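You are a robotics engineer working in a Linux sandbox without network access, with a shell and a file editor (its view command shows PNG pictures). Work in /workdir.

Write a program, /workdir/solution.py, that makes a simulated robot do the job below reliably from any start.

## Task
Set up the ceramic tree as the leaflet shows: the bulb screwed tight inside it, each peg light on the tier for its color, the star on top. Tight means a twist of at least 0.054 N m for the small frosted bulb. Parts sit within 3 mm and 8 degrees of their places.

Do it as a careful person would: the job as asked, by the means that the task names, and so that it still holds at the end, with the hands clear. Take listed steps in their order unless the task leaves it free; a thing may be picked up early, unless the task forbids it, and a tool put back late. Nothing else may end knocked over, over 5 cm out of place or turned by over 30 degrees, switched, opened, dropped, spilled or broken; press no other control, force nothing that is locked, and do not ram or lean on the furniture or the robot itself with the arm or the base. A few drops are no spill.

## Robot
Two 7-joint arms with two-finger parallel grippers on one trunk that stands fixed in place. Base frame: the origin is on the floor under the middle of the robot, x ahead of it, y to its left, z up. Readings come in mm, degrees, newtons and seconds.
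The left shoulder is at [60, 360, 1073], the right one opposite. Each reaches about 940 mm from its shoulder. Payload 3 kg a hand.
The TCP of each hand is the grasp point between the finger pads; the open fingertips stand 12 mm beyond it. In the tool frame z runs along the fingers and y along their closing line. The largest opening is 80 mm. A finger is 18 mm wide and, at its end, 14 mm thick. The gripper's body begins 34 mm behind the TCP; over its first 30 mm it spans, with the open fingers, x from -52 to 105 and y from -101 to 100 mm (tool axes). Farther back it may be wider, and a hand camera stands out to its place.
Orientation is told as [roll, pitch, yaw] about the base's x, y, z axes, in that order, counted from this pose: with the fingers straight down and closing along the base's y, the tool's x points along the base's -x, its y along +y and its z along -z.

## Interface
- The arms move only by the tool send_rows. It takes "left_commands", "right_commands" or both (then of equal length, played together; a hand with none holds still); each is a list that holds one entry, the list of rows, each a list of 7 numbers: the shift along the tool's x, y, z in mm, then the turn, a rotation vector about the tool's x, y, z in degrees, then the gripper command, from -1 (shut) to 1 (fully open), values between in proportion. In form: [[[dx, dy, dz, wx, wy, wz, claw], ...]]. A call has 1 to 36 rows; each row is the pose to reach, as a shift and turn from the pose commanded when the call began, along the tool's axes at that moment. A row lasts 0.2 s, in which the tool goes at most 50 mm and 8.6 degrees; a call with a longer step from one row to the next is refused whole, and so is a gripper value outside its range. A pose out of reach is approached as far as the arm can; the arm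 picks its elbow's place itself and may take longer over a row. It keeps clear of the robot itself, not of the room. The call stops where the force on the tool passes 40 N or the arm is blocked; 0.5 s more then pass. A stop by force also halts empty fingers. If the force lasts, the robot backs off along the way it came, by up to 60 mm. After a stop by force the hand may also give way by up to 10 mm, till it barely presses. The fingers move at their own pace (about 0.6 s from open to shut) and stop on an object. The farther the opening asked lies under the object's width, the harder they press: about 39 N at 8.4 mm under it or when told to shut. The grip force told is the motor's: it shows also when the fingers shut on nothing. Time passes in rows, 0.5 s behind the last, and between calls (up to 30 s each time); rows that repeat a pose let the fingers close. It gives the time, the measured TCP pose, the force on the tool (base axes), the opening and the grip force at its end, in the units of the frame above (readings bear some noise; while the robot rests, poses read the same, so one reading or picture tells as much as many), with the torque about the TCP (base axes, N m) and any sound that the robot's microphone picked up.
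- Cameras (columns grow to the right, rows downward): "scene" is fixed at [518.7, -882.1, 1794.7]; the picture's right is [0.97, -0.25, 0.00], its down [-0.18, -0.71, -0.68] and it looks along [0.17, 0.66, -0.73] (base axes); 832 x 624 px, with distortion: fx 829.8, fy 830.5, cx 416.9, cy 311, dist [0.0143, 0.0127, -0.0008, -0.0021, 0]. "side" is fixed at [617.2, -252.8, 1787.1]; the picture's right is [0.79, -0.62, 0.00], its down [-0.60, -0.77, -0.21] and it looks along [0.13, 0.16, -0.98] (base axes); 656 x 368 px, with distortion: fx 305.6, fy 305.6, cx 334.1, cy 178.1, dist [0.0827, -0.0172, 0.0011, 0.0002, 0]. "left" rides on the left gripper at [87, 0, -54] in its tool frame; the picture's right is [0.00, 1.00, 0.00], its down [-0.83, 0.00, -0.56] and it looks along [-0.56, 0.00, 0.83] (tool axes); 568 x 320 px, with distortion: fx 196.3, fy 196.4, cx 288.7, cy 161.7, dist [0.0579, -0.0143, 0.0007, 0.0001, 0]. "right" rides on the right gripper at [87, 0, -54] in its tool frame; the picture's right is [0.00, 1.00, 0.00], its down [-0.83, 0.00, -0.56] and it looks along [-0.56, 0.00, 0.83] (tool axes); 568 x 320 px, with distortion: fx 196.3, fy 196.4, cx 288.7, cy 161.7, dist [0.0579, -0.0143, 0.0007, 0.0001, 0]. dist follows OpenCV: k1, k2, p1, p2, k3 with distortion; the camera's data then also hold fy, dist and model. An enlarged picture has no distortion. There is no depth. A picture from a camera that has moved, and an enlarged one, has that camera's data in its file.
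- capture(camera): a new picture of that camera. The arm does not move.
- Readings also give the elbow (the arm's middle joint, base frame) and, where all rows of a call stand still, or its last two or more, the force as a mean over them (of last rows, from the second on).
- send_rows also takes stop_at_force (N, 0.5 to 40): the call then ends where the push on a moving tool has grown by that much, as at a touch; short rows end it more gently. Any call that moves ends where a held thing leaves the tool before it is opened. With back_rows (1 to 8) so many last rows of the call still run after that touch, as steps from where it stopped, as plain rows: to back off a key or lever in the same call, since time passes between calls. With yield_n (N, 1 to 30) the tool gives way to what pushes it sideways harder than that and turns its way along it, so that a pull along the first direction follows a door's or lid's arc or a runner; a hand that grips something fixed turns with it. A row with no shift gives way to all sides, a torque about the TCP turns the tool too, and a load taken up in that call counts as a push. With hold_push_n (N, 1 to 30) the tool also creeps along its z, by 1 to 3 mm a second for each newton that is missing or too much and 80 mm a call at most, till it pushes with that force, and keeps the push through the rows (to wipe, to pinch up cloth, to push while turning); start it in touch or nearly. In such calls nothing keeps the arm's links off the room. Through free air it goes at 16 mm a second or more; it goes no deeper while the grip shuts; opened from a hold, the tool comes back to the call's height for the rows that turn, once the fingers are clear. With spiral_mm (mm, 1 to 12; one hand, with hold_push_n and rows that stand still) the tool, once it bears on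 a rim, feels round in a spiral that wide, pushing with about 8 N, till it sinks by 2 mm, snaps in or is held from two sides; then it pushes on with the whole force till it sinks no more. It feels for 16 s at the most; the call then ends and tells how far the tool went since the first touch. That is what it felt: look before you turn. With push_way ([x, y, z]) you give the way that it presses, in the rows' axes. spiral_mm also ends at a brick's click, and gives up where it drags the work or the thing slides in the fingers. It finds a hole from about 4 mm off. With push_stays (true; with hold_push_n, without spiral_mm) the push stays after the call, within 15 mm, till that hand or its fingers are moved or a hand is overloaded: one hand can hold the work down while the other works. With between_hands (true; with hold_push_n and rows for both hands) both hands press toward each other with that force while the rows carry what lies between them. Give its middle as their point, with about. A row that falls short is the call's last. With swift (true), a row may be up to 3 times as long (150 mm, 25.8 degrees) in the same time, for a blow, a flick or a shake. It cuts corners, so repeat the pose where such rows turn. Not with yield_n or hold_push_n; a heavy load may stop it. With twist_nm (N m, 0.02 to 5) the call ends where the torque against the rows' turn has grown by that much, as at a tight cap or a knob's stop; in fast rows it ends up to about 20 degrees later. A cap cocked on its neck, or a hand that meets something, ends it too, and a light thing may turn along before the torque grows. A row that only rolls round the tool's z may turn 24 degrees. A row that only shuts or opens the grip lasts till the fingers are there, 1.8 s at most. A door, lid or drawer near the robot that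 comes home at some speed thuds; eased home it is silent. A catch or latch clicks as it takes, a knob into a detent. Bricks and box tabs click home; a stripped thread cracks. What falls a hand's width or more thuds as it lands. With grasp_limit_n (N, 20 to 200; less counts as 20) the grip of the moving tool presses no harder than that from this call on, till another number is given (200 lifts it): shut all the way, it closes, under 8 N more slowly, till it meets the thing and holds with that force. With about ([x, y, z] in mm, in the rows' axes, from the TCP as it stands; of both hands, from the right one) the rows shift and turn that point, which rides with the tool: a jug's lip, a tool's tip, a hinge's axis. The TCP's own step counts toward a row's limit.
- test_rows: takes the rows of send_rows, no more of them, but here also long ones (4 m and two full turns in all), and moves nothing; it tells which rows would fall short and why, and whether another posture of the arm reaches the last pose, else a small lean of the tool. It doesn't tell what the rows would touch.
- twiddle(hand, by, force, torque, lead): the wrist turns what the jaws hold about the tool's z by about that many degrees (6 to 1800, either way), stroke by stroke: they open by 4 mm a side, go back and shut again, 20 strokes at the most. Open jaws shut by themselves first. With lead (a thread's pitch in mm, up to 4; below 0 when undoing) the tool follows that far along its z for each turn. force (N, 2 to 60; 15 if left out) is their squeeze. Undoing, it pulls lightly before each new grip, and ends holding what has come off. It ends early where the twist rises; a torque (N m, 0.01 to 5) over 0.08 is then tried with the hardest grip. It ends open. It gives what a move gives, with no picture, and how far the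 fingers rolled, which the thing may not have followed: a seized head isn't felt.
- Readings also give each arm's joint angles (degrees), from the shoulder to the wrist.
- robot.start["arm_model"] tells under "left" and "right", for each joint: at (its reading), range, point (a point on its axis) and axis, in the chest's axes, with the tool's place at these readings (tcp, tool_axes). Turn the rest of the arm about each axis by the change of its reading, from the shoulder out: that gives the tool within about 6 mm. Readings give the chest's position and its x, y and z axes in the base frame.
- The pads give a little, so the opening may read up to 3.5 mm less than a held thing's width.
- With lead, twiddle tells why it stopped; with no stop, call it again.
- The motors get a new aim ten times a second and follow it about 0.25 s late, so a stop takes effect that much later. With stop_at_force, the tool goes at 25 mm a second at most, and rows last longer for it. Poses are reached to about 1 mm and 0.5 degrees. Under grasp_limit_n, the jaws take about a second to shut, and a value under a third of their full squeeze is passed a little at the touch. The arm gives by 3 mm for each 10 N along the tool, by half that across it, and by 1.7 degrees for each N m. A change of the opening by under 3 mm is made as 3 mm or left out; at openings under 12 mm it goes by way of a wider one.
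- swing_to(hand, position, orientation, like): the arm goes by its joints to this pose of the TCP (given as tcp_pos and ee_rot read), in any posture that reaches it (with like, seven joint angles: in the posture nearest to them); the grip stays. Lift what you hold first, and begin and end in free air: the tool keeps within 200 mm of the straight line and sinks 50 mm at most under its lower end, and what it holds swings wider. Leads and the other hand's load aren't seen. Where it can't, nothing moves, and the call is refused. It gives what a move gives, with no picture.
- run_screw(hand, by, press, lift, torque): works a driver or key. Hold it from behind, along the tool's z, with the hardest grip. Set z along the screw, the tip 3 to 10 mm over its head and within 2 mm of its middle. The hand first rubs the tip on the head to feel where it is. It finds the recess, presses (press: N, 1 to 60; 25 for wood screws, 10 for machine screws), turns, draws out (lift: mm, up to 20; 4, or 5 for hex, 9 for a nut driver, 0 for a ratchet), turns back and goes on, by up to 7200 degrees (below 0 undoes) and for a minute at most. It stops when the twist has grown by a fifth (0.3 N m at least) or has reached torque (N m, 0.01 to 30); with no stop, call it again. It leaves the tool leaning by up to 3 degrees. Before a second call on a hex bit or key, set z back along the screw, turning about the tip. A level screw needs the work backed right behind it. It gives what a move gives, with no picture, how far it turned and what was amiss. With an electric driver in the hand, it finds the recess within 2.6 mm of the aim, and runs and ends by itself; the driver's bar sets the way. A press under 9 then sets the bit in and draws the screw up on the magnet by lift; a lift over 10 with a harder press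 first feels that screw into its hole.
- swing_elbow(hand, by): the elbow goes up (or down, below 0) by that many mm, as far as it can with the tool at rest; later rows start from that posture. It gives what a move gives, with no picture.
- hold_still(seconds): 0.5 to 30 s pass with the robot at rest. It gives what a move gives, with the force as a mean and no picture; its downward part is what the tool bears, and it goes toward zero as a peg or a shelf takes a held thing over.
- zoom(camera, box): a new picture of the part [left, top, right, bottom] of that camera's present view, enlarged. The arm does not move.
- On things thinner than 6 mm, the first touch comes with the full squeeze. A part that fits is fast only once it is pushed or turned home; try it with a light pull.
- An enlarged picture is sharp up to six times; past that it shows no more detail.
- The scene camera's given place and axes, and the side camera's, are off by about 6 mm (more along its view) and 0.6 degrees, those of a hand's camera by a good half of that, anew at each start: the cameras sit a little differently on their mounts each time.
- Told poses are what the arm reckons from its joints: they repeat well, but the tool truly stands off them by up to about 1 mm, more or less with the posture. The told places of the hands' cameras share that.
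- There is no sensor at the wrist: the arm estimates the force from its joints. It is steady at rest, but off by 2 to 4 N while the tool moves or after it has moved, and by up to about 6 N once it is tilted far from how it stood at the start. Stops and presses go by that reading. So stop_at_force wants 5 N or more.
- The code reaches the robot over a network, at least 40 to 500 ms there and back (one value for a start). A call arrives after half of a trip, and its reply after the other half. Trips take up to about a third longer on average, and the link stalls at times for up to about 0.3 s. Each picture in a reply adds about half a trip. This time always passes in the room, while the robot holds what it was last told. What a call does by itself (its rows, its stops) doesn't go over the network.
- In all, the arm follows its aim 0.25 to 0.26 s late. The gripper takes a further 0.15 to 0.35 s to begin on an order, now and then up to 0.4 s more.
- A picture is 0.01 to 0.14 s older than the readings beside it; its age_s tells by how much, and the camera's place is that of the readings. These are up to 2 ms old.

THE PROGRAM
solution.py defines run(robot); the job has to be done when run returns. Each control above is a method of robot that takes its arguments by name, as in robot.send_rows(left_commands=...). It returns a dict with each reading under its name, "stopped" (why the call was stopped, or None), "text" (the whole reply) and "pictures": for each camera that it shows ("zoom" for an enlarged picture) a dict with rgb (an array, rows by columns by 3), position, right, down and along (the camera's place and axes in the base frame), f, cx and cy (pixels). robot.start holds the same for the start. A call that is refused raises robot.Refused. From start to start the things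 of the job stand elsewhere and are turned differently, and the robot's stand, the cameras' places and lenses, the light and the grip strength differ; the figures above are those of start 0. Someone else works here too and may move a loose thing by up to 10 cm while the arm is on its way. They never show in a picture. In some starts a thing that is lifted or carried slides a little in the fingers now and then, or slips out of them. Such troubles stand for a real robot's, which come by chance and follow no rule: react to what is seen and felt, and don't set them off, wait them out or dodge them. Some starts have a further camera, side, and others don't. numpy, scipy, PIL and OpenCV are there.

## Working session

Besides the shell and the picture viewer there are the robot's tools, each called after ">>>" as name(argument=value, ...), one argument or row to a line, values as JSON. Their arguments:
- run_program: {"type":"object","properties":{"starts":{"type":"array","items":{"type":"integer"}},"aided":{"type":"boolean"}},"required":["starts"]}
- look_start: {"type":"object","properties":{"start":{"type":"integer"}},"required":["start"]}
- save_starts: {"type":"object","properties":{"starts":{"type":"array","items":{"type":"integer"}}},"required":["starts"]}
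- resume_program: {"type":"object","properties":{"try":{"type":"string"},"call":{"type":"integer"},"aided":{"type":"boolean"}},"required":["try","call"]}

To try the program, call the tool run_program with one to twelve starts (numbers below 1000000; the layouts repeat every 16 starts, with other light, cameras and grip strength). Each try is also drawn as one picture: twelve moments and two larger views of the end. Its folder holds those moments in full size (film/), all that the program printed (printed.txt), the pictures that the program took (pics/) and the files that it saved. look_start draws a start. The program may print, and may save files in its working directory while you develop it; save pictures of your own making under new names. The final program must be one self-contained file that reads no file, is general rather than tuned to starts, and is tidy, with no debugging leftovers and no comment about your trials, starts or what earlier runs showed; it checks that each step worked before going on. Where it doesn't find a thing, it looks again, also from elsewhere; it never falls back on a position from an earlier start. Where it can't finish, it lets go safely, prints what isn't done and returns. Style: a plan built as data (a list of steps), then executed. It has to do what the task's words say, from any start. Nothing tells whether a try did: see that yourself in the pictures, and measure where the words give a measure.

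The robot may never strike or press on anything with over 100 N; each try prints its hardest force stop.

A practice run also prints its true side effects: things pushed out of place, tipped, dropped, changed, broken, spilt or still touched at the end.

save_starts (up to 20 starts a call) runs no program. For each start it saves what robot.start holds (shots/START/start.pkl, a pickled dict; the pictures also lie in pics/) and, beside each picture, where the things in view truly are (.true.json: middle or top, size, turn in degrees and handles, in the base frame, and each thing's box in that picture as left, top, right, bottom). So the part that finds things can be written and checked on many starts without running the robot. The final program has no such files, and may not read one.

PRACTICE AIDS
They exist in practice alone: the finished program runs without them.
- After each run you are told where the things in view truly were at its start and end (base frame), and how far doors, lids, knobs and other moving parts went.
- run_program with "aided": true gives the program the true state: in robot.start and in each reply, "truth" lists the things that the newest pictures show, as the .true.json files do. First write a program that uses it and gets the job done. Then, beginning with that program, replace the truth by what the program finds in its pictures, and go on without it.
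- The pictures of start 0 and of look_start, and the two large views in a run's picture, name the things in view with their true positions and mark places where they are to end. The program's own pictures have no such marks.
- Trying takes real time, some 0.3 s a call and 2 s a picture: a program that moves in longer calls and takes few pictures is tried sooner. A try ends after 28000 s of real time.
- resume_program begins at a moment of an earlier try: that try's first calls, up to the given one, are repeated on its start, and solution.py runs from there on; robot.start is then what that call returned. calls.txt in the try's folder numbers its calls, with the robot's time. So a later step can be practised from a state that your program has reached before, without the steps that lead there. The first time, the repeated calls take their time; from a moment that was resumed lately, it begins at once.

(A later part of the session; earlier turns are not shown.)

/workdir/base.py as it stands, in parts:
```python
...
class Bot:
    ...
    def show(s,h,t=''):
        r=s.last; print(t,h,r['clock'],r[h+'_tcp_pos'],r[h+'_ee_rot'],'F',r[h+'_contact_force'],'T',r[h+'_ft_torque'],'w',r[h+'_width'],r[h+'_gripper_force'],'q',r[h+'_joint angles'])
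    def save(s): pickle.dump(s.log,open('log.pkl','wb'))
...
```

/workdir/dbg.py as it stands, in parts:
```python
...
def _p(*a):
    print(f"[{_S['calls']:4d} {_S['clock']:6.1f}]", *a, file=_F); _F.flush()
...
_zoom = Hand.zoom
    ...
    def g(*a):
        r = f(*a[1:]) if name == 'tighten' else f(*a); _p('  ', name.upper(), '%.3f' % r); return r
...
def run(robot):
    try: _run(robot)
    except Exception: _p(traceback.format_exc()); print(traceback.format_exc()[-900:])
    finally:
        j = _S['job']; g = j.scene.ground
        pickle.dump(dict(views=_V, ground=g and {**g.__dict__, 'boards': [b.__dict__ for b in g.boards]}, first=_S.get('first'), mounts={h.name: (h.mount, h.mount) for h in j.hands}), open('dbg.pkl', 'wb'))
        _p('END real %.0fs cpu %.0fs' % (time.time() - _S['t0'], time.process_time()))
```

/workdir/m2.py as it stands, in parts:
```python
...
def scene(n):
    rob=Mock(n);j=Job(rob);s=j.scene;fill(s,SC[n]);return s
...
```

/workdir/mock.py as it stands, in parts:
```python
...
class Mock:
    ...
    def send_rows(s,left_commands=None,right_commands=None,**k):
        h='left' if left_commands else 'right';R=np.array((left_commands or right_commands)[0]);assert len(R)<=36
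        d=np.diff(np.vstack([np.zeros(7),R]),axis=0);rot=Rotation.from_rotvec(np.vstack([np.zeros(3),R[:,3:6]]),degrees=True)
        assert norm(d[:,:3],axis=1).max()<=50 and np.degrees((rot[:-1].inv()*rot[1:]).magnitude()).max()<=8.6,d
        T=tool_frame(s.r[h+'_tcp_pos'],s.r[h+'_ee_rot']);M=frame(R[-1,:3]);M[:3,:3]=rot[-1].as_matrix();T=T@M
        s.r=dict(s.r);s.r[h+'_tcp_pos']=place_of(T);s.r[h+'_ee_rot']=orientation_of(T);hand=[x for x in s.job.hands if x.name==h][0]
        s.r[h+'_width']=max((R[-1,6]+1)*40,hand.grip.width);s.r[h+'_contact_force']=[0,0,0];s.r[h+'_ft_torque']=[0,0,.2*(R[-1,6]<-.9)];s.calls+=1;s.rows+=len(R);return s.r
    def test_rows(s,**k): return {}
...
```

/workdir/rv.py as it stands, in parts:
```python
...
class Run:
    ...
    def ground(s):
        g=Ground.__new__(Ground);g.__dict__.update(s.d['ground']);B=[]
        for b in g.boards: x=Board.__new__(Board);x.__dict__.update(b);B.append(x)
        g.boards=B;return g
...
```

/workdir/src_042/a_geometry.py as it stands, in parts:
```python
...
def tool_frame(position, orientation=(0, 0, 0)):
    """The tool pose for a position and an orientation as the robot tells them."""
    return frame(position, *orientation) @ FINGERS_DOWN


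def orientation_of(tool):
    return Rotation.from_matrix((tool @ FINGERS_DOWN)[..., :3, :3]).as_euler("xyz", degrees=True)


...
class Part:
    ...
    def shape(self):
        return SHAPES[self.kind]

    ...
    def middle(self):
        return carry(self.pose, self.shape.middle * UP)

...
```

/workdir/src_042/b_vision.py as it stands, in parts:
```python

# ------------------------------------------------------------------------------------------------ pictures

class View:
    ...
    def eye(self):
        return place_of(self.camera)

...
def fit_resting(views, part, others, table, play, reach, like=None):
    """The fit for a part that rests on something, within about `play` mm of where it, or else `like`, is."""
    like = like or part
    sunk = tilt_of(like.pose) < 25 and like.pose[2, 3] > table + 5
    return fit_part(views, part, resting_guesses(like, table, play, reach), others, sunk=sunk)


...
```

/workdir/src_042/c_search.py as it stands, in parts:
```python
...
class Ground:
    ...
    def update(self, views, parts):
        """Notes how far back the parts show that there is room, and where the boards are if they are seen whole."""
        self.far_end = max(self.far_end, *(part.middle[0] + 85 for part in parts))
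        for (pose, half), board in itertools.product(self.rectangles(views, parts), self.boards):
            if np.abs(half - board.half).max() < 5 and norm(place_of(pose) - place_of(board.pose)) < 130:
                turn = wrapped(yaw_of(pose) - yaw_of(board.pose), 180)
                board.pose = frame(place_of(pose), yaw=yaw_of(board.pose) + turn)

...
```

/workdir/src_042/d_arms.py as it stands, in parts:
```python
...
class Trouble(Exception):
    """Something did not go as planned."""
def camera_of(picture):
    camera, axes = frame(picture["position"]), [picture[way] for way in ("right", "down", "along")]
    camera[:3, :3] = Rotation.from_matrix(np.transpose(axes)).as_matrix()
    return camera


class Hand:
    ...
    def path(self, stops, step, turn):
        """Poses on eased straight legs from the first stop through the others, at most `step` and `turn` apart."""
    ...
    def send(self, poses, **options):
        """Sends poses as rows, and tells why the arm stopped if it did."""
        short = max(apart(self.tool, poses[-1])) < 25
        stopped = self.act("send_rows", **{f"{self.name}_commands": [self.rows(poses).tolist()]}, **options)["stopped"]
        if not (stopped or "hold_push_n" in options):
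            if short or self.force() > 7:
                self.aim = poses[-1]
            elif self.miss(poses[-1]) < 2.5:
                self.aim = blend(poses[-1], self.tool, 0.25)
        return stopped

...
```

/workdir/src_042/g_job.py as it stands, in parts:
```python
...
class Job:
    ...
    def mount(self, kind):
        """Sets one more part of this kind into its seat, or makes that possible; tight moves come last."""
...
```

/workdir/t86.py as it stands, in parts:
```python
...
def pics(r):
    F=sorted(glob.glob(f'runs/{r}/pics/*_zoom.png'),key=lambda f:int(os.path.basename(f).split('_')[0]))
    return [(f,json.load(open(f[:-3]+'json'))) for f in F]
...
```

```bash
cd /workdir && cat > t90.py <<'EOF'
import pickle,glob,numpy as np
for f in sorted(glob.glob('runs/0[34]*/dbg.pkl'))[-26:]:
    d=pickle.load(open(f,'rb'));g=d['ground']
    if not g: continue
    c=np.argwhere(g['top']>0)*2+g['corner'];P=np.array([p[1][:3,3] for p in d['first'][0]])
    print(f[5:19],'top y',c[:,1].min().round(),c[:,1].max().round(),'grid y',g['corner'][1].round(),(g['corner'][1]+2*g['top'].shape[1]).round(),'parts',P[:,1].min().round(),P[:,1].max().round())
EOF
python3 t90.py
cat > replay.py <<'EOF'
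import sys,os,json,glob,pickle,numpy as np
from PIL import Image
run_dir=os.path.abspath(sys.argv[1]);last=int(sys.argv[2])
src=''.join(open(f).read() for f in sorted(glob.glob('src_042/*.py')))+open('dbg.py').read()
st=pickle.load(open(sorted(glob.glob('shots/*/start.pkl'))[0],'rb'))
os.makedirs('tmp/rp',exist_ok=True);os.chdir('tmp/rp')
M=type(sys)('M');sys.modules['M']=M;exec(compile(src,'s','exec'),M.__dict__)
def load(f):
    j=json.load(open(f[:-3]+'json'));j['rgb']=np.array(Image.open(f).convert('RGB'));return j
F=sorted(glob.glob(run_dir+'/pics/*_zoom.png'))
class End(BaseException): pass
class R:
    class Refused(Exception): pass
    def __init__(s):
        s.start=dict(st);s.start['pictures']={n:load(f'{run_dir}/pics/000_{n}.png') for n in('left','right')}
        s.mount={n:M.inv(M.tool_frame(st[n+'_tcp_pos'],st[n+'_ee_rot']))@M.camera_of(st['pictures'][n]) for n in('left','right')}
        s.T={n:M.camera_of(s.start['pictures'][n])@M.inv(s.mount[n]) for n in s.mount};s.w={n:80. for n in s.mount};s.k=0;s.hold={n:0 for n in s.mount}
        s.start.update(s.rep())
    def rep(s):
        r=dict(clock=0,stopped=None,text='')
        for n in s.T: r.update({n+'_tcp_pos':s.T[n][:3,3].copy(),n+'_ee_rot':M.orientation_of(s.T[n]),n+'_width':s.w[n],n+'_contact_force':[0,0,0],n+'_ft_torque':[0,0,0],n+'_joint angles':[0]*7,n+'_elbow':[0]*3})
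        return r
    def send_rows(s,**a):
        for h in M._S['job'].hands:
            if h.name+'_commands' in a:
                row=a[h.name+'_commands'][0][-1];D=np.eye(4);D[:3,3]=row[:3];D[:3,:3]=M.Rotation.from_rotvec(row[3:6],degrees=True).as_matrix()
                s.T[h.name]=h.aim@D;s.w[h.name]=(row[6]+1)*40 or h.grip.width
        return s.rep()
    def test_rows(s,**a): return dict(text='')
    def zoom(s,camera,box):
        f=F[s.k];s.k+=1
        if int(os.path.basename(f)[:3])>last: raise End
        p=load(f);T=M.camera_of(p)@M.inv(s.mount[camera]);M._p('PIC',os.path.basename(f),'off %.1f'%np.linalg.norm(T[:3,3]-s.T[camera][:3,3]),'table',M._S['job'].scene.ground and round(M._S['job'].scene.ground.height,1))
        s.T[camera]=T;return {**s.rep(),'pictures':{'zoom':p}}
try: M.run(R())
except End: pass
EOF
OMP_NUM_THREADS=1 timeout 400 python3 replay.py runs/042_start6016 140; grep -vE "send_rows" tmp/rp/dbg.txt | cut -c1-190 | grep -vE "^\[.*\]       (red|yellow|blue|star)" | head -110
```

```text
033_start4005/ top y -443.0 577.0 grid y -443.0 579.0 parts -223.0 360.0
033_start4008/ top y -525.0 427.0 grid y -525.0 429.0 parts -305.0 209.0
033_start4009/ top y -594.0 492.0 grid y -594.0 564.0 parts -374.0 355.0
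033_start4012/ top y -440.0 638.0 grid y -440.0 640.0 parts -220.0 451.0
033_start4013/ top y -519.0 533.0 grid y -519.0 535.0 parts -299.0 315.0
033_start4014/ top y -440.0 520.0 grid y -440.0 522.0 parts -220.0 303.0
033_start4015/ top y -492.0 470.0 grid y -492.0 472.0 parts -272.0 259.0
034_start4001/ top y -587.0 565.0 grid y -587.0 567.0 parts -380.0 318.0
035_start4001/ top y -587.0 565.0 grid y -587.0 567.0 parts -380.0 318.0
036_start4013/ top y -519.0 533.0 grid y -519.0 535.0 parts -299.0 315.0
038_start5011/ top y -484.0 504.0 grid y -484.0 506.0 parts -263.0 287.0
039_start5011/ top y -484.0 504.0 grid y -484.0 506.0 parts -264.0 287.0
039_start5012/ top y -588.0 536.0 grid y -588.0 538.0 parts -368.0 298.0
039_start5013/ top y -443.0 581.0 grid y -443.0 583.0 parts -223.0 363.0
039_start5014/ top y -547.0 537.0 grid y -547.0 539.0 parts -327.0 350.0
039_start5015/ top y -473.0 579.0 grid y -473.0 581.0 parts -253.0 363.0
039_start5016/ top y -525.0 427.0 grid y -525.0 429.0 parts -305.0 209.0
039_start5017/ top y -594.0 494.0 grid y -594.0 564.0 parts -374.0 429.0
039_start5018/ top y -463.0 589.0 grid y -463.0 591.0 parts -243.0 372.0
039_start5023/ top y 169.0 471.0 grid y -491.0 473.0 parts -271.0 260.0
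039_start5024/ top y -570.0 580.0 grid y -570.0 582.0 parts -350.0 368.0
040_start5011/ top y -484.0 504.0 grid y -484.0 506.0 parts -263.0 287.0
040_start5017/ top y -594.0 494.0 grid y -594.0 564.0 parts -374.0 355.0
040_start5018/ top y -463.0 589.0 grid y -463.0 591.0 parts -243.0 372.0
040_start5023/ top y -491.0 471.0 grid y -491.0 473.0 parts -271.0 260.0
043_start6016/ top y -570.0 580.0 grid y -570.0 582.0 parts -350.0 369.0
Could not set the stand within reach: the bulb part has been moved.
Could not find the parts: list index out of range.
[   4    0.0] PIC 005_zoom.png off 3.1 table None
[   5    0.0] PIC 006_zoom.png off 0.1 table None
[   8    0.0] PIC 010_zoom.png off 0.7 table None
[   9    0.0] PIC 011_zoom.png off 0.1 table None
[  12    0.0] PIC 015_zoom.png off 3.1 table None
[  14    0.0] PIC 018_zoom.png off 2.7 table None
[  16    0.0] PIC 020_zoom.png off 3.2 table None
[  19    0.0] PIC 024_zoom.png off 1.0 table None
[  21    0.0] PIC 027_zoom.png off 0.6 table None
[  23    0.0] PIC 029_zoom.png off 0.5 table None
[  23    0.0] IDENTIFY True 16 table 753.5798701684134 7s
[  23    0.0]       boards [(array([737.9, 255.2]), 175, array([142.9, 108.8])), (array([ 743.5, -203.4]), 178, array([109.8,  84.4]))]
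[  23    0.0]       stand [854.   12.6 794.6] tilt 0 
[  23    0.0]       tree [775.2 253.3 838.7] tilt 0 
[  23    0.0]       bulb [640.4 359.9 773.6] tilt 90 
[  26    0.0] PIC 033_zoom.png off 2.1 table 753.6
[  28    0.0] PIC 036_zoom.png off 4.2 table 753.6
[  28    0.0]   fit locate bulb [26, 28] q 0.52 moved [-1.8  0.5 -3.9] turn [-0.1 -0.8  1. ] 
[  28    0.0]   fit locate bulb [26, 28] q 0.53 moved [-1.9  0.5 -3.9] turn [ 1.1 -1.1  1.1] 
[  31    0.0] PIC 042_zoom.png off 3.0 table 753.6
[  33    0.0] PIC 044_zoom.png off 2.9 table 753.6
[  33    0.0]   fit locate red [31, 33] q 0.84 moved [ 2.3  0.  -2.5] turn [-11.8  -2.5  -9.3] 
[  36    0.0] PIC 050_zoom.png off 2.2 table 751.5
[  38    0.0] PIC 053_zoom.png off 2.3 table 751.5
[  38    0.0]   fit locate blue [36, 38] q 0.61 moved [-2.6 -2.3 -0.7] turn [-1.1 -1.2 -1.5] 
[  38    0.0]   fit locate blue [36, 38] q 0.68 moved [-3.7 -1.5 -0.7] turn [-0.7 -0.7 -2.1] 
[  40    0.0] MOVE right blue park up [667.1 -26.1 777.9] [  0. -26. 135.] -> [ 661.7 -366.8  777.9] [  0. -26. 105.] cost 0.16 skew 0.0 w 11.6
[  42    0.0] PIC 060_zoom.png off 2.2 table 751.2
[  42    0.0]   fit locate blue [42] q 0.91 moved [-0.3 -0.3  0.7] turn [0. 0. 0.] 
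[  44    0.0] PIC 062_zoom.png off 1.2 table 751.2
[  44    0.0]   fit locate blue [42, 44] q 0.95 moved [-1.3  1.2 -1.1] turn [0. 0. 0.] 
[  44    0.0]   fit stayed blue [44] q 0.97 moved [ 1.3 -1.3  0.5] turn [0. 0. 0.] 
[  53    0.0] PIC 074_zoom.png off 0.8 table 751.0
[  53    0.0]   fit locate blue [53] q 0.94 moved [-0.1 -1.7  0.8] turn [ 0.  0. -0.] 
[  55    0.0] MOVE left bulb park lying [634.2 361.2 774.5] [  0.   0. -99.] -> [677.6 456.1 765.5] [  0.   0. -30.] cost 3.03 skew 0.0 w 53
[  57    0.0] PIC 079_zoom.png off 0.7 table 751.0
[  57    0.0]   fit locate bulb [57] q 0.88 moved [0.6 1.  0. ] turn [ 0.   0.  -0.5] 
[  59    0.0] PIC 082_zoom.png off 1.2 table 751.0
[  59    0.0]   fit locate bulb [57, 59] q 0.75 moved [-0.2  0.1  0. ] turn [-0. -0. -0.] 
[  59    0.0]   fit stayed bulb [59] q 0.77 moved [-0.4  0.3  0. ] turn [ 0.  -0.   0.2] 
[  69    0.0] PIC 087_zoom.png off 307.0 table 751.0
[  71    0.0] PIC 089_zoom.png off 468.8 table 751.0
[  71    0.0]   fit locate bulb [69, 71] q 0.00 moved [0. 0. 0.] turn [0. 0. 0.] 
[  71    0.0]   fit locate bulb [69, 71] q 0.92 moved [-39.2 -99.9   8.3] turn [ -0.4   3.7 -69.1] 
[  72    0.0] MOVE left bulb park lying [636.3 360.8 774.5] [  0.    0.  -99.1] -> [718.7 435.7 765.5] [  0.   0. -15.] cost 3.07 skew 0.0 w 53
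[  74    0.0] PIC 091_zoom.png off 293.9 table 751.0
[  74    0.0]   fit locate bulb [74] q 0.98 moved [-0.2 -0.4  0. ] turn [ 0.  -0.   0.6] 
[  76    0.0] PIC 095_zoom.png off 755.5 table 751.0
[  76    0.0]   fit locate bulb [74, 76] q 0.95 moved [-0. -0.  0.] turn [0. 0. 0.] 
[  76    0.0]   fit stayed bulb [76] q 0.00 moved [0. 0. 0.] turn [0. 0. 0.] 
[  76    0.0] TROUBLE run:2356 | bring_stand:2201 | free:2213 | <genexpr>:2213 | <genexpr>:2213 | park:2120 | transfer:2096 | pick:2441 | reach_for:1972 the bulb part has been moved
[  80    0.0] PIC 097_zoom.png off 441.4 table 751.0
[  82    0.0] PIC 099_zoom.png off 338.1 table 751.0
[  84    0.0] PIC 103_zoom.png off 312.3 table 751.0
[  87    0.0] PIC 105_zoom.png off 760.3 table 751.0
[  91    0.0] PIC 109_zoom.png off 353.0 table 751.0
[  93    0.0] PIC 111_zoom.png off 308.8 table 751.0
[  93    0.0] IDENTIFY False 16 table 751.0337597976364 1s
[  93    0.0]       boards [(array([737.9, 255.2]), 175, array([142.9, 108.8])), (array([ 743.5, -203.4]), 178, array([109.8,  84.4]))]
[  93    0.0]       stand [854.   12.6 792. ] tilt 0 
[  93    0.0]       tree [775.2 253.3 838.7] tilt 0 
[  93    0.0]       bulb [640.5 359.6 771. ] tilt 93 
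[  96    0.0] PIC 116_zoom.png off 567.8 table 751.0
[  98    0.0] PIC 119_zoom.png off 628.0 table 751.0
[ 100    0.0] PIC 122_zoom.png off 414.0 table 751.0
[ 102    0.0] PIC 124_zoom.png off 349.0 table 751.0
[ 105    0.0] PIC 136_zoom.png off 924.4 table 751.0
[ 107    0.0] PIC 138_zoom.png off 940.4 table 751.0
[ 107    0.0] TROUBLE run:2356 | survey:1823 | travel:1783 | move:2447 | move:1039 | send:1008 list index out of range
[ 111    0.0] END real 15s cpu 16s
```

```bash
cd /workdir && grep -n "def parking_moves" -B32 -A50 src/f_scene.py; cat mock.py
```

```text
284-        """A place for the stand that both arms can work at, with as few small parts to clear away as can be."""
285-        stand, small = self.one("stand"), self.loose("bulb", *PEG_COLOURS)
286-        spots, reach = self.spots(10)
287-        spots[np.argmin(norm(spots - place_of(stand.pose), axis=1))] = place_of(stand.pose)
288-        good = (reach.min(1) < 765) & (reach.max(1) < 860) & (self.ground.inside(spots) > 80)
289-        spots, reach = spots[good], reach[good]
290-        with self.supposing(without=[stand, *self.riders(stand), *small]):
291-            room = self.space().room(spots)
292-        offsets = np.array([part.middle for part in small]).reshape(-1, 1, 3)[..., :2] - spots[:, :2]
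293-        gaps = norm(offsets, axis=2)
294-        cost = np.sum((gaps < 108) + 0.6 * ((gaps < 200) & (offsets[..., 0] > 20)), axis=0)
295-        cost += np.maximum(reach - 720, 0).sum(1) / 100 + np.maximum(90 - room, 0) / 20
296-        cost += norm(spots - place_of(stand.pose), axis=1) > 1
297-        for k in [k for k in np.argsort(cost) if room[k] > 71][:60]:
298-            if self.suits(spots[k]):
299-                return spots[k]
300-        raise Trouble("there is no room for the stand")
301-
302-    def resting_places(self, hand):
303-        """Tool poses at which the held part rests as it did before: at free spots if it is small, and where it was."""
304-        tool, pose, _ = hand.source
305-        before, space = Part(hand.load.kind, pose), self.space(hand.load)
306-        spots, reach = self.spots(20)
307-        spots = spots[(space.room(spots) > 50) & (self.ground.inside(spots) > 60) & (reach.min(1) < 760)]
308-        if before.kind in BIG_PARTS or not len(spots):
309-            return [tool]
310-        rest = shifted(tool, -np.r_[before.middle[:2], before.lowest()])
311-        nearest = spots[np.argsort(norm(spots - place_of(hand.tool), axis=1))[:30]]
312-        tools = np.vstack([frame(spot) @ SPINS[::2] @ rest for spot in nearest])
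313-        costs = space.cost(hand, hand.grip, tools, [(0, 2), (0, 40), (35, 2)]) + apart(tools, hand.tool)[1] / 90
314-        return [*(tools[k] for k in np.argsort(costs)[:3] if np.isfinite(costs[k])), tool]
315-
316:    def parking_moves(self, part, site, avoid=()):
317-        """The ways to set a small part down, as it stands or lies, where it will be ready for the tree."""
318-        able = {hand for hand, _, _, _ in self.holds(part, direct=False)}
319-        if not able:
320-            return []
321-        spots, reach = self.spots(20)
322-        reach = reach[:, [hand in able for hand in self.hands]].min(1)
323-        good = (reach < 790) & (norm(spots - site, axis=1) > 125)
324-        good &= self.ground.inside(spots) > (35 if part.upright else 60)
325-        spots, reach = spots[good], reach[good]
326-        room = self.space(part).room(spots)
327-        cost = norm(spots - part.middle, axis=1) / 200 + np.maximum(60 - room, 0) / 15 + np.maximum(reach - 720, 0) / 50
328-        for place in (part.middle, *part.past, *avoid):
329-            cost += np.maximum(110 - norm(spots - place, axis=1), 0) / 20
330-        face = 0 if HANDLING[part.kind].round else np.copysign(90, part.pose[2, 1])
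331-        rest = np.eye(4) if part.upright else frame(pitch=90) @ frame(-part.shape.middle * UP, yaw=face)
332-        rest = shifted(rest, -lowest_point(rest, part.shape.balls) * UP)
333-        order = [k for k in np.argsort(cost) if room[k] > 32]
334-        for k in order[:15] + order[15:190:5]:
335-            goals = frame(spots[k]) @ SPINS @ rest
336-            with self.at_turn_of(part, site):
337-                space = self.space(part)
338-                later = np.min([self.pick_costs(space, hand, grip, part.kind, goals) for hand in self.hands
339-                                for grip in HANDLING[part.kind].grips(part.upright, True)], axis=0)
340-            later = np.max([np.roll(later, turn) for turn in (-1, 0, 1)], axis=0)
341-            moves = self.moves(part, goals[later < 1.6]) if later.min() < 1.6 else []
342-            if moves:
343-                return moves
344-        return []
345-
346-    def drawing_moves(self, part, hands, grips, track):
347-        """The ways to press shut fingers on a part and draw them along a track of its poses."""
348-        space, spin = self.space(part), inv(part.pose) @ track[0]
349-        moves = [Move(hand, part, grip, spin, track[-1], None,
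350-                      grip.handicap + space.cost(hand, grip, track @ grip.tool, [(80, 0), (40, 0), (0, -1)]).max())
351-                 for hand, grip in itertools.product(hands, grips)]
352-        return [move for move in moves if np.isfinite(move.cost)]
353-
354-    def slides_freely(self, part, track):
355-        """For each pose of a track, whether the part gets there on the table and without meeting anything."""
356-        free = self.space(part).ball_gaps(shifted(track, 2 * UP), part.shape.balls) > 0
357-        return np.logical_and.accumulate(free & (self.ground.inside(place_of(track)) > 20))
358-
359-    def rolling_moves(self, part):
360-        """The ways to roll a lying round part toward a place where it can be picked up."""
361-        if part.upright or not HANDLING[part.kind].round:
362-            return []
363-        pose, found = equal_poses(part, levelled=True)[0], []
364-        for stroke in np.outer((-STROKE, STROKE), pose[:3, 1]):
365-            track = np.array([shifted(pose, share * stroke) for share in (0.15, 0.5, 0.85, 1.15)])
366-            steps = self.slides_freely(part, track[1:]).sum()
import sys,time,pickle,glob,json
SRC=''.join(open(f).read() for f in sorted(glob.glob('src/*.py')))
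exec(SRC)
import lay
np.set_printoptions(precision=1,suppress=True,linewidth=170)
class Mock:
    class Refused(Exception): pass
    def __init__(s,n):
        s.start=pickle.load(open(f'shots/{n}/start.pkl','rb'));s.r={k:v for k,v in s.start.items() if k!='pictures'};s.r['stopped']=None;s.calls=0;s.rows=0
    def send_rows(s,left_commands=None,right_commands=None,**k):
        h='left' if left_commands else 'right';R=np.array((left_commands or right_commands)[0]);assert len(R)<=36
        d=np.diff(np.vstack([np.zeros(7),R]),axis=0);rot=Rotation.from_rotvec(np.vstack([np.zeros(3),R[:,3:6]]),degrees=True)
        assert norm(d[:,:3],axis=1).max()<=50 and np.degrees((rot[:-1].inv()*rot[1:]).magnitude()).max()<=8.6,d
        T=tool_frame(s.r[h+'_tcp_pos'],s.r[h+'_ee_rot']);M=frame(R[-1,:3]);M[:3,:3]=rot[-1].as_matrix();T=T@M
        s.r=dict(s.r);s.r[h+'_tcp_pos']=place_of(T);s.r[h+'_ee_rot']=orientation_of(T);hand=[x for x in s.job.hands if x.name==h][0]
        s.r[h+'_width']=max((R[-1,6]+1)*40,hand.grip.width);s.r[h+'_contact_force']=[0,0,0];s.r[h+'_ft_torque']=[0,0,.2*(R[-1,6]<-.9)];s.calls+=1;s.rows+=len(R);return s.r
    def test_rows(s,**k): return {}
    def twiddle(s,by,**k): return {**s.r,'fingers rolled':by}
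def true_parts(n):
    out=[]
    for t in lay.things(n):
        k=lay.kind(t['name']);c=np.array(t['centre'],float);H={'stand':24,'tree':98.5,'star':29.5,'bulb':26.5}.get(k,19.5)
        if t['tilt']<5: p=frame([*c[:2],t['foot_top_z'][0]],yaw=t['yaw'])
        else: p=frame(c,pitch=t['tilt'],yaw=AXES.get((n,k),0))@frame(-H*UP)
        out.append(Part(k,p))
    return out
def fill(s,sc):
    P,G=sc;s.parts=[Part(k,p) for k,p in P];g=Ground.__new__(Ground);g.__dict__.update(G);s.ground=g
    B=[]
    for b in G['boards']:
        x=Board.__new__(Board);x.__dict__.update(b);B.append(x)
    g.boards=B;g.far_end=max(p.middle[0] for p in s.parts)+85;s.level(g.height)
if __name__=='__main__':
  SC=pickle.load(open('tmp/scenes.pkl','rb'))
  for n in map(int,sys.argv[1].split(',')):
    rob=Mock(n);t0=time.time();LOG=[]
    oi=Job.__init__
    def init(s,r): oi(s,r);rob.job=s
    Job.__init__=init
    Hand.zoom=lambda s,box:None;Hand.calibrate=lambda s:True
    def identify(s,views):
        if s.scene.parts: return True
        fill(s.scene,SC[n]);return True
    Job.identify=identify;Job.locate=lambda *a,**k:None;Job.stayed=lambda *a:True;Job.check_load=lambda *a:None
    Job.sits_well=lambda *a:True;Job.bulb_excess=lambda s:(s.look_round(s.scene.one('bulb')),0)[1];Job.height_over=lambda *a:0
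    class V: eye=np.zeros(3)
    Hand.zoom=lambda s,box:V
    op=Job.pick
    def pick(s,m):
        T=m.take;G=m.goal@m.grip.tool
        LOG.append(f"{m.hand.name[0].upper()}{m.part.kind[:4]}{'>' if m.base else '~'}{m.cost:.1f}")
        if len(sys.argv)>2: print(f'  {time.time()-t0:5.1f}',m.hand.name,m.part.kind,'seat' if m.base else 'PARK',place_of(T),orientation_of(T),'->',place_of(G),orientation_of(G),'%.2f'%m.cost,m.grip.skew)
        return op(s,m)
    Job.pick=pick
    run(rob);Job.pick=op;Job.__init__=oi
    j=rob.job;print(n,'OK' if j.mounted('star') else 'FAIL','site',j.site,'t%.0f'%(time.time()-t0),'calls',rob.calls,'rows',rob.rows,*LOG)
```

```bash
cd /workdir; R=runs/042_start6016; grep -c zoom $R/calls.txt; ls $R/pics/*_zoom.png | wc -l; head -5 $R/calls.txt; grep zoom $R/calls.txt | head -48 | awk '{printf "%s ",$1}'; echo; ls $R/pics/*_zoom.png | head -48 | sed 's/.*\///;s/_zoom.png//' | tr '\n' ' '; echo; sed -n 66,92p $R/calls.txt | tr '\n' ';'; echo; sed -n 108,140p $R/calls.txt | tr '\n' ';'; grep -E "^\[ +(5[3-9]|6[0-9]) " tmp/rp/dbg.txt | cut -c1-120
```

```text
195
195
1 4.0 s send_rows
2 7.5 s send_rows
3 10.1 s send_rows
4 10.4 s zoom
5 10.9 s zoom
4 5 8 9 12 14 16 19 21 23 26 28 32 34 38 40 45 47 56 60 62 66 68 70 73 75 77 80 82 85 87 91 93 96 98 108 110 114 116 118 122 124 126 129 131 135 137 141 
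005 006 010 011 015 018 020 024 027 029 033 036 042 044 050 053 060 062 074 079 082 087 089 091 095 097 099 103 105 109 111 116 119 122 124 136 138 143 145 147 152 154 156 160 162 167 169 174 
66 157.7 s zoom;67 160.6 s send_rows;68 160.9 s zoom;69 163.4 s send_rows;70 163.7 s zoom;71 167.4 s send_rows;72 169.8 s send_rows;73 170.1 s zoom;74 173.0 s send_rows;75 173.3 s zoom;76 175.8 s send_rows;77 176.1 s zoom;78 184.0 s send_rows;79 187.2 s send_rows;80 187.5 s zoom;81 192.2 s send_rows;82 192.5 s zoom;83 198.5 s send_rows;84 203.5 s send_rows;85 203.7 s zoom;86 207.5 s send_rows;87 207.7 s zoom;88 213.2 s send_rows;89 214.9 s swing_to;90 220.1 s send_rows;91 220.4 s zoom;92 225.1 s send_rows;
108 261.3 s zoom;109 266.1 s send_rows;110 266.3 s zoom;111 268.1 s send_rows;112 270.1 s send_rows;113 275.9 s send_rows;114 276.2 s zoom;115 279.1 s send_rows;116 279.4 s zoom;117 281.9 s send_rows;118 282.2 s zoom;119 285.9 s send_rows;120 287.8 s swing_to;121 290.2 s send_rows;122 290.5 s zoom;123 293.4 s send_rows;124 293.7 s zoom;125 296.2 s send_rows;126 296.5 s zoom;127 304.4 s send_rows;128 308.0 s send_rows;129 308.3 s zoom;130 313.0 s send_rows;131 313.3 s zoom;132 319.3 s send_rows;133 320.8 s swing_to;134 325.7 s send_rows;135 326.0 s zoom;136 329.7 s send_rows;137 330.0 s zoom;138 335.6 s send_rows;139 337.4 s swing_to;140 342.6 s send_rows;[  53    0.0] PIC 074_zoom.png off 0.8 table 751.0
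[  53    0.0]   fit locate blue [53] q 0.94 moved [-0.1 -1.7  0.8] turn [ 0.  0. -0.] 
[  54    0.0]      send_rows r [ 489.9 -450.1 1102.9] [0. 0. 0.] w 23.6 F [0. 0. 0.] Tz 0.0 J [0 0 0 0 0 0 0] E [0 0 0] 
[  55    0.0] MOVE left bulb park lying [634.2 361.2 774.5] [  0.   0. -99.] -> [677.6 456.1 765.5] [  0.   0. -30.] cos
[  56    0.0]      send_rows l [634.2 361.2 854.5] [  0.   0. -99.] w 65.0 F [0. 0. 0.] Tz 0.0 J [0 0 0 0 0 0 0] E [0 0 
[  57    0.0] PIC 079_zoom.png off 0.7 table 751.0
[  57    0.0]   fit locate bulb [57] q 0.88 moved [0.6 1.  0. ] turn [ 0.   0.  -0.5] 
[  58    0.0]      send_rows l [634.8 362.2 799.5] [  0.    0.  -99.5] w 65.0 F [0. 0. 0.] Tz 0.0 J [0 0 0 0 0 0 0] E [0
[  59    0.0] PIC 082_zoom.png off 1.2 table 751.0
[  59    0.0]   fit locate bulb [57, 59] q 0.75 moved [-0.2  0.1  0. ] turn [-0. -0. -0.] 
[  59    0.0]   fit stayed bulb [59] q 0.77 moved [-0.4  0.3  0. ] turn [ 0.  -0.   0.2] 
[  60    0.0]      send_rows l [634.7 362.3 774.5] [  0.    0.  -99.5] w 65.0 F [0. 0. 0.] Tz 0.0 J [0 0 0 0 0 0 0] E [0
[  61    0.0]      send_rows l [634.7 362.3 774.5] [  0.    0.  -99.5] w 53.0 F [0. 0. 0.] Tz 0.0 J [0 0 0 0 0 0 0] E [0
[  62    0.0]      send_rows l [634.7 362.3 820.5] [  0.    0.  -99.5] w 53.0 F [0. 0. 0.] Tz 0.0 J [0 0 0 0 0 0 0] E [0
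[  63    0.0]      send_rows l [677.7 456.1 839.5] [  0.   0. -30.] w 53.0 F [0. 0. 0.] Tz 0.0 J [0 0 0 0 0 0 0] E [0 0 
[  64    0.0]      send_rows l [677.7 456.1 777.5] [  0.   0. -30.] w 53.0 F [0. 0. 0.] Tz 0.0 J [0 0 0 0 0 0 0] E [0 0 
[  65    0.0]      send_rows l [677.7 456.1 765.2] [  0.   0. -30.] w 53.0 F [0. 0. 0.] Tz 0.0 J [0 0 0 0 0 0 0] E [0 0 
[  66    0.0]      send_rows l [677.7 456.1 765.2] [  0.   0. -30.] w 65.0 F [0. 0. 0.] Tz 0.0 J [0 0 0 0 0 0 0] E [0 0 
[  67    0.0]      send_rows l [677.7 456.1 820.2] [  0.   0. -30.] w 65.0 F [0. 0. 0.] Tz 0.0 J [0 0 0 0 0 0 0] E [0 0 
[  68    0.0]      send_rows l [656.2 473.7 837.2] [ -0. -20. -30.] w 65.0 F [0. 0. 0.] Tz 0.0 J [0 0 0 0 0 0 0] E [0 0 
[  69    0.0] PIC 087_zoom.png off 307.0 table 751.0
```

```bash
cd /workdir && python3 - <<'EOF'
s=open('replay.py').read()
s=s.replace("try: M.run(R())","""rob=R();_l=M.Job.locate
def loc(self,part,views,*a):
    if len(views)>1: M._p('   singly',[round(float(M.fit_resting([v],part,self.scene.parts,self.scene.ground.height,3.0,5.0)[1]),2) for v in views],'z',part.middle[2])
    if os.path.basename(F[rob.k-1])[:3] in sys.argv[3:]: raise M.Trouble('forced')
    return _l(self,part,views,*a)
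M.Job.locate=loc
_c=M.true_mount
def tm(v):
    m,q=_c(v);d=M.inv(M.inv(v.tool)@v.camera)@m;M._p('CAL',q,d[:3,3],M.Rotation.from_matrix(d[:3,:3]).as_rotvec(degrees=True)*10);return m,q
M.true_mount=tm
try: M.run(rob)""")
open('replay.py','w').write(s)
EOF
OMP_NUM_THREADS=1 timeout 400 python3 replay.py runs/042_start6016 180 082 138; grep -vE "send_rows" tmp/rp/dbg.txt | cut -c1-170 | grep -E "CAL|singly|bulb|PIC (07|08[0-3]|11[4-9]|12|13|17)|IDENT|TROUBLE"; grep -E "fit (locate|stayed)" runs/043_start6016/dbg.txt | head -14 | cut -c1-170
```

```text
Could not set the stand within reach: forced.
Could not look closely at the parts that lie: forced.
[   5    0.0] CAL 1.0 [-2.3 -1.  -5.4] [-0.3 -1.8 -2.2]
[   9    0.0] CAL 1.0 [-0.4 -4.3 -1.2] [ 0.1 -1.1 -1.9]
[  23    0.0] IDENTIFY True 16 table 753.5798701684134 9s
[  23    0.0]       bulb [640.4 359.9 773.6] tilt 90 
[  28    0.0]   fit loc bulb [26] q 0.85 moved [-0.3 -0.4 -2.9] turn [0.1 0.6 0. ] 
[  28    0.0]   fit loc bulb [28] q 0.91 moved [-1.   2.1 -2.6] turn [-0.2 -1.3  1.7] 
[  28    0.0]    singly [0.85, 0.91] z 773.5798701684134
[  28    0.0]   fit locate bulb [26, 28] q 0.52 moved [-1.8  0.5 -3.9] turn [-0.1 -0.8  1. ] 
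[  28    0.0]   fit locate bulb [26, 28] q 0.53 moved [-1.9  0.5 -3.9] turn [ 1.1 -1.1  1.1] 
[  33    0.0]    singly [0.93, 0.88] z 759.6256735308306
[  38    0.0]    singly [0.96, 0.9] z 757.495960004247
[  44    0.0]    singly [0.91, 0.96] z 770.8398107541666
[  53    0.0] PIC 074_zoom.png off 0.8 table 751.0
[  55    0.0] MOVE left bulb park lying [634.2 361.2 774.5] [  0.   0. -99.] -> [677.6 456.1 765.5] [  0.   0. -30.] cost 3.03 skew 0.0 w 53
[  57    0.0] PIC 079_zoom.png off 0.7 table 751.0
[  57    0.0]   fit locate bulb [57] q 0.88 moved [0.6 1.  0. ] turn [ 0.   0.  -0.5] 
[  59    0.0] PIC 082_zoom.png off 1.2 table 751.0
[  59    0.0]   fit loc bulb [57] q 0.88 moved [0. 0. 0.] turn [ 0. -0.  0.] 
[  59    0.0]   fit loc bulb [59] q 0.77 moved [-0.6  0.4  0. ] turn [0.  0.  0.2] 
[  59    0.0]    singly [0.88, 0.77] z 771.0337597976364
[  59    0.0] TROUBLE run:2356 | bring_stand:2201 | free:2213 | <genexpr>:2213 | <genexpr>:2213 | park:2120 | transfer:2096 | pick:2441 | reach_for:1970 | loc:38 forced
[  74    0.0] IDENTIFY True 16 table 751.0337597976364 6s
[  74    0.0]       bulb [640.6 360.  771. ] tilt 91 
[  79    0.0]   fit loc bulb [77] q 0.84 moved [-0.2 -0.3 -0.6] turn [-0.1 -0.3 -0.3] 
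[  79    0.0]   fit loc bulb [79] q 0.90 moved [-1.3  1.9 -0.3] turn [-0.3 -2.   1.1] 
[  79    0.0]    singly [0.84, 0.9] z 771.0337597976364
[  79    0.0]   fit locate bulb [77, 79] q 0.54 moved [-1.9  0.7 -1.2] turn [-0.3 -1.6  0.6] 
[  79    0.0]   fit locate bulb [77, 79] q 0.52 moved [-1.9  0.7 -1.3] turn [ 1.  -2.   0.8] 
[  84    0.0]    singly [0.17, 0.26] z 765.9269535071286
[  87    0.0] PIC 116_zoom.png off 2.5 table 751.0
[  89    0.0] PIC 119_zoom.png off 2.4 table 751.0
[  89    0.0]    singly [0.95, 0.91] z 757.238337038616
[  90    0.0] MOVE left bulb park lying [634.3 361.4 776.1] [  0.  -20.  -98.9] -> [718.7 435.7 767.1] [  0. -20. -15.] cost 3.69 skew 0.0 w 53
[  92    0.0] PIC 122_zoom.png off 0.6 table 751.0
[  92    0.0]   fit locate bulb [92] q 0.83 moved [0.6 0.5 0. ] turn [-0. -0. -0.] 
[  94    0.0] PIC 124_zoom.png off 0.8 table 751.0
[  94    0.0]   fit loc bulb [92] q 0.83 moved [0. 0. 0.] turn [-0.  0.  0.] 
[  94    0.0]   fit loc bulb [94] q 0.76 moved [-0.1  1.1  0. ] turn [-0.   0.   0.7] 
[  94    0.0]    singly [0.83, 0.76] z 770.9875392242592
[  94    0.0]   fit locate bulb [92, 94] q 0.62 moved [-0.   0.2  0. ] turn [ 0.  -0.  -0.1] 
[  94    0.0]   fit stayed bulb [94] q 0.76 moved [-0.1  0.9  0. ] turn [-0.  -0.   0.8] 
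[ 104    0.0] PIC 136_zoom.png off 3.0 table 751.0
[ 106    0.0] PIC 138_zoom.png off 2.1 table 751.0
[ 106    0.0]   fit loc bulb [104] q 0.93 moved [ 9.4 -5.6  0.9] turn [ 1.1 -0.3  3. ] 
[ 106    0.0]   fit loc bulb [106] q 0.44 moved [ 9.4 -5.   0.7] turn [19.7 -5.4  6.1] 
[ 106    0.0]    singly [0.93, 0.44] z 761.9875392242592
[ 106    0.0] TROUBLE run:2356 | examine:1948 | loc:38 forced
[ 121    0.0] IDENTIFY True 16 table 750.9875392242592 6s
[ 121    0.0]       bulb [730.3 434.4 762. ] tilt 90 
[ 126    0.0]   fit loc bulb [124] q 0.95 moved [-0.4 -0.7  0.1] turn [ 1.2 -0.3  1.8] 
[ 126    0.0]   fit loc bulb [126] q 0.93 moved [-0.6  0.6 -0.9] turn [ 0.2 -0.1  0.1] 
[ 126    0.0]    singly [0.95, 0.93] z 761.9875392242592
[ 126    0.0]   fit locate bulb [124, 126] q 0.65 moved [-0.4 -0.3  0.1] turn [-0.3  0.1  0.1] 
[ 126    0.0]   fit locate bulb [124, 126] q 0.66 moved [-0.4 -0.3  0.1] turn [-0.2  0.1  0.1] 
[ 131    0.0]    singly [0.81, 0.18] z 765.9022887851768
[ 134    0.0] PIC 174_zoom.png off 4.3 table 751.1
[ 136    0.0] PIC 176_zoom.png off 3.3 table 751.1
[ 136    0.0]    singly [0.94, 0.93] z 757.1774610155691
[  28   60.7]   fit locate bulb [26, 28] q 0.69 moved [ 0.4 -0.4  0.5] turn [0.2 1.2 0.6] ERR [-0.5  0.4  0.1] tilt 89.9/90
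[  34   77.7]   fit locate red [32, 34] q 0.26 moved [-6.8 -7.7  1.2] turn [161.7 -15.6   2.5] ERR [-6.5 -7.6  9.9] tilt 70.7/95
[  34   77.7]   fit locate red [32, 34] q 0.83 moved [ 0.3 -0.5 -7.9] turn [-2.9 -0.7 -2.3] ERR [0.7 0.6 0.6] tilt 95.9/95
[  40   95.7]   fit locate blue [38, 40] q 0.91 moved [-2.6  0.  -0.5] turn [-0.8 -1.  -0.4] ERR [ 0.4 -0.  -0.1] tilt 92.8/93
[  45  111.6]   fit locate blue [45] q 0.91 moved [-1.6 -0.8  1.9] turn [0. 0. 0.] ERR [ 0.7 -0.3  2.6] tilt 0.0/0
[  47  114.1]   fit locate blue [45, 47] q 0.90 moved [-2.2  2.  -1.9] turn [0. 0. 0.] ERR [-1.5  1.7  0.6] tilt 0.0/0
[  47  114.1]   fit stayed blue [47] q 0.97 moved [ 2.1 -2.3  0.8] turn [0. 0. 0.] ERR [ 0.6 -0.6  1.5] tilt 0.0/0
[  56  136.4]   fit locate blue [56] q 0.95 moved [ 0.  -2.7  1.2] turn [ 0.  0. -0.] ERR [-0.1 -0.7  1.8] tilt 0.0/0
[  60  149.5]   fit locate bulb [60] q 0.86 moved [-0.1  0.1  0. ] turn [-0.   0.  -0.3] ERR [-0.6  0.5  0.2] tilt 89.9/90
[  62  151.9]   fit locate bulb [60, 62] q 0.81 moved [-0.   0.1  0. ] turn [0. 0. 0.] ERR [-0.7  0.6  0.2] tilt 89.9/90
[  62  151.9]   fit stayed bulb [62] q 0.76 moved [-0.1  0.1  0. ] turn [-0.  -0.   0.1] ERR [-0.7  0.8  0.2] tilt 89.9/90
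[  74  183.3]   fit locate bulb [72, 74] q 0.92 moved [ 0.3 -0.3  0. ] turn [-0.   0.  -0.1] ERR [0.  0.4 0.2] tilt 89.9/90
[  78  205.3]   fit locate stand [78] q 0.88 moved [-1.  -1.2 -0.7] turn [ 0.   0.  -0.4] ERR [ 0.6 -0.3 -0.5] tilt 0.0/0 yaw 7.2/37.0
[  80  207.8]   fit locate stand [78, 80] q 0.89 moved [ 0.2  0.  -0.2] turn [0. 0. 0.] ERR [ 0.7 -0.3 -0.7] tilt 0.0/0 yaw 7.2/37.0
```

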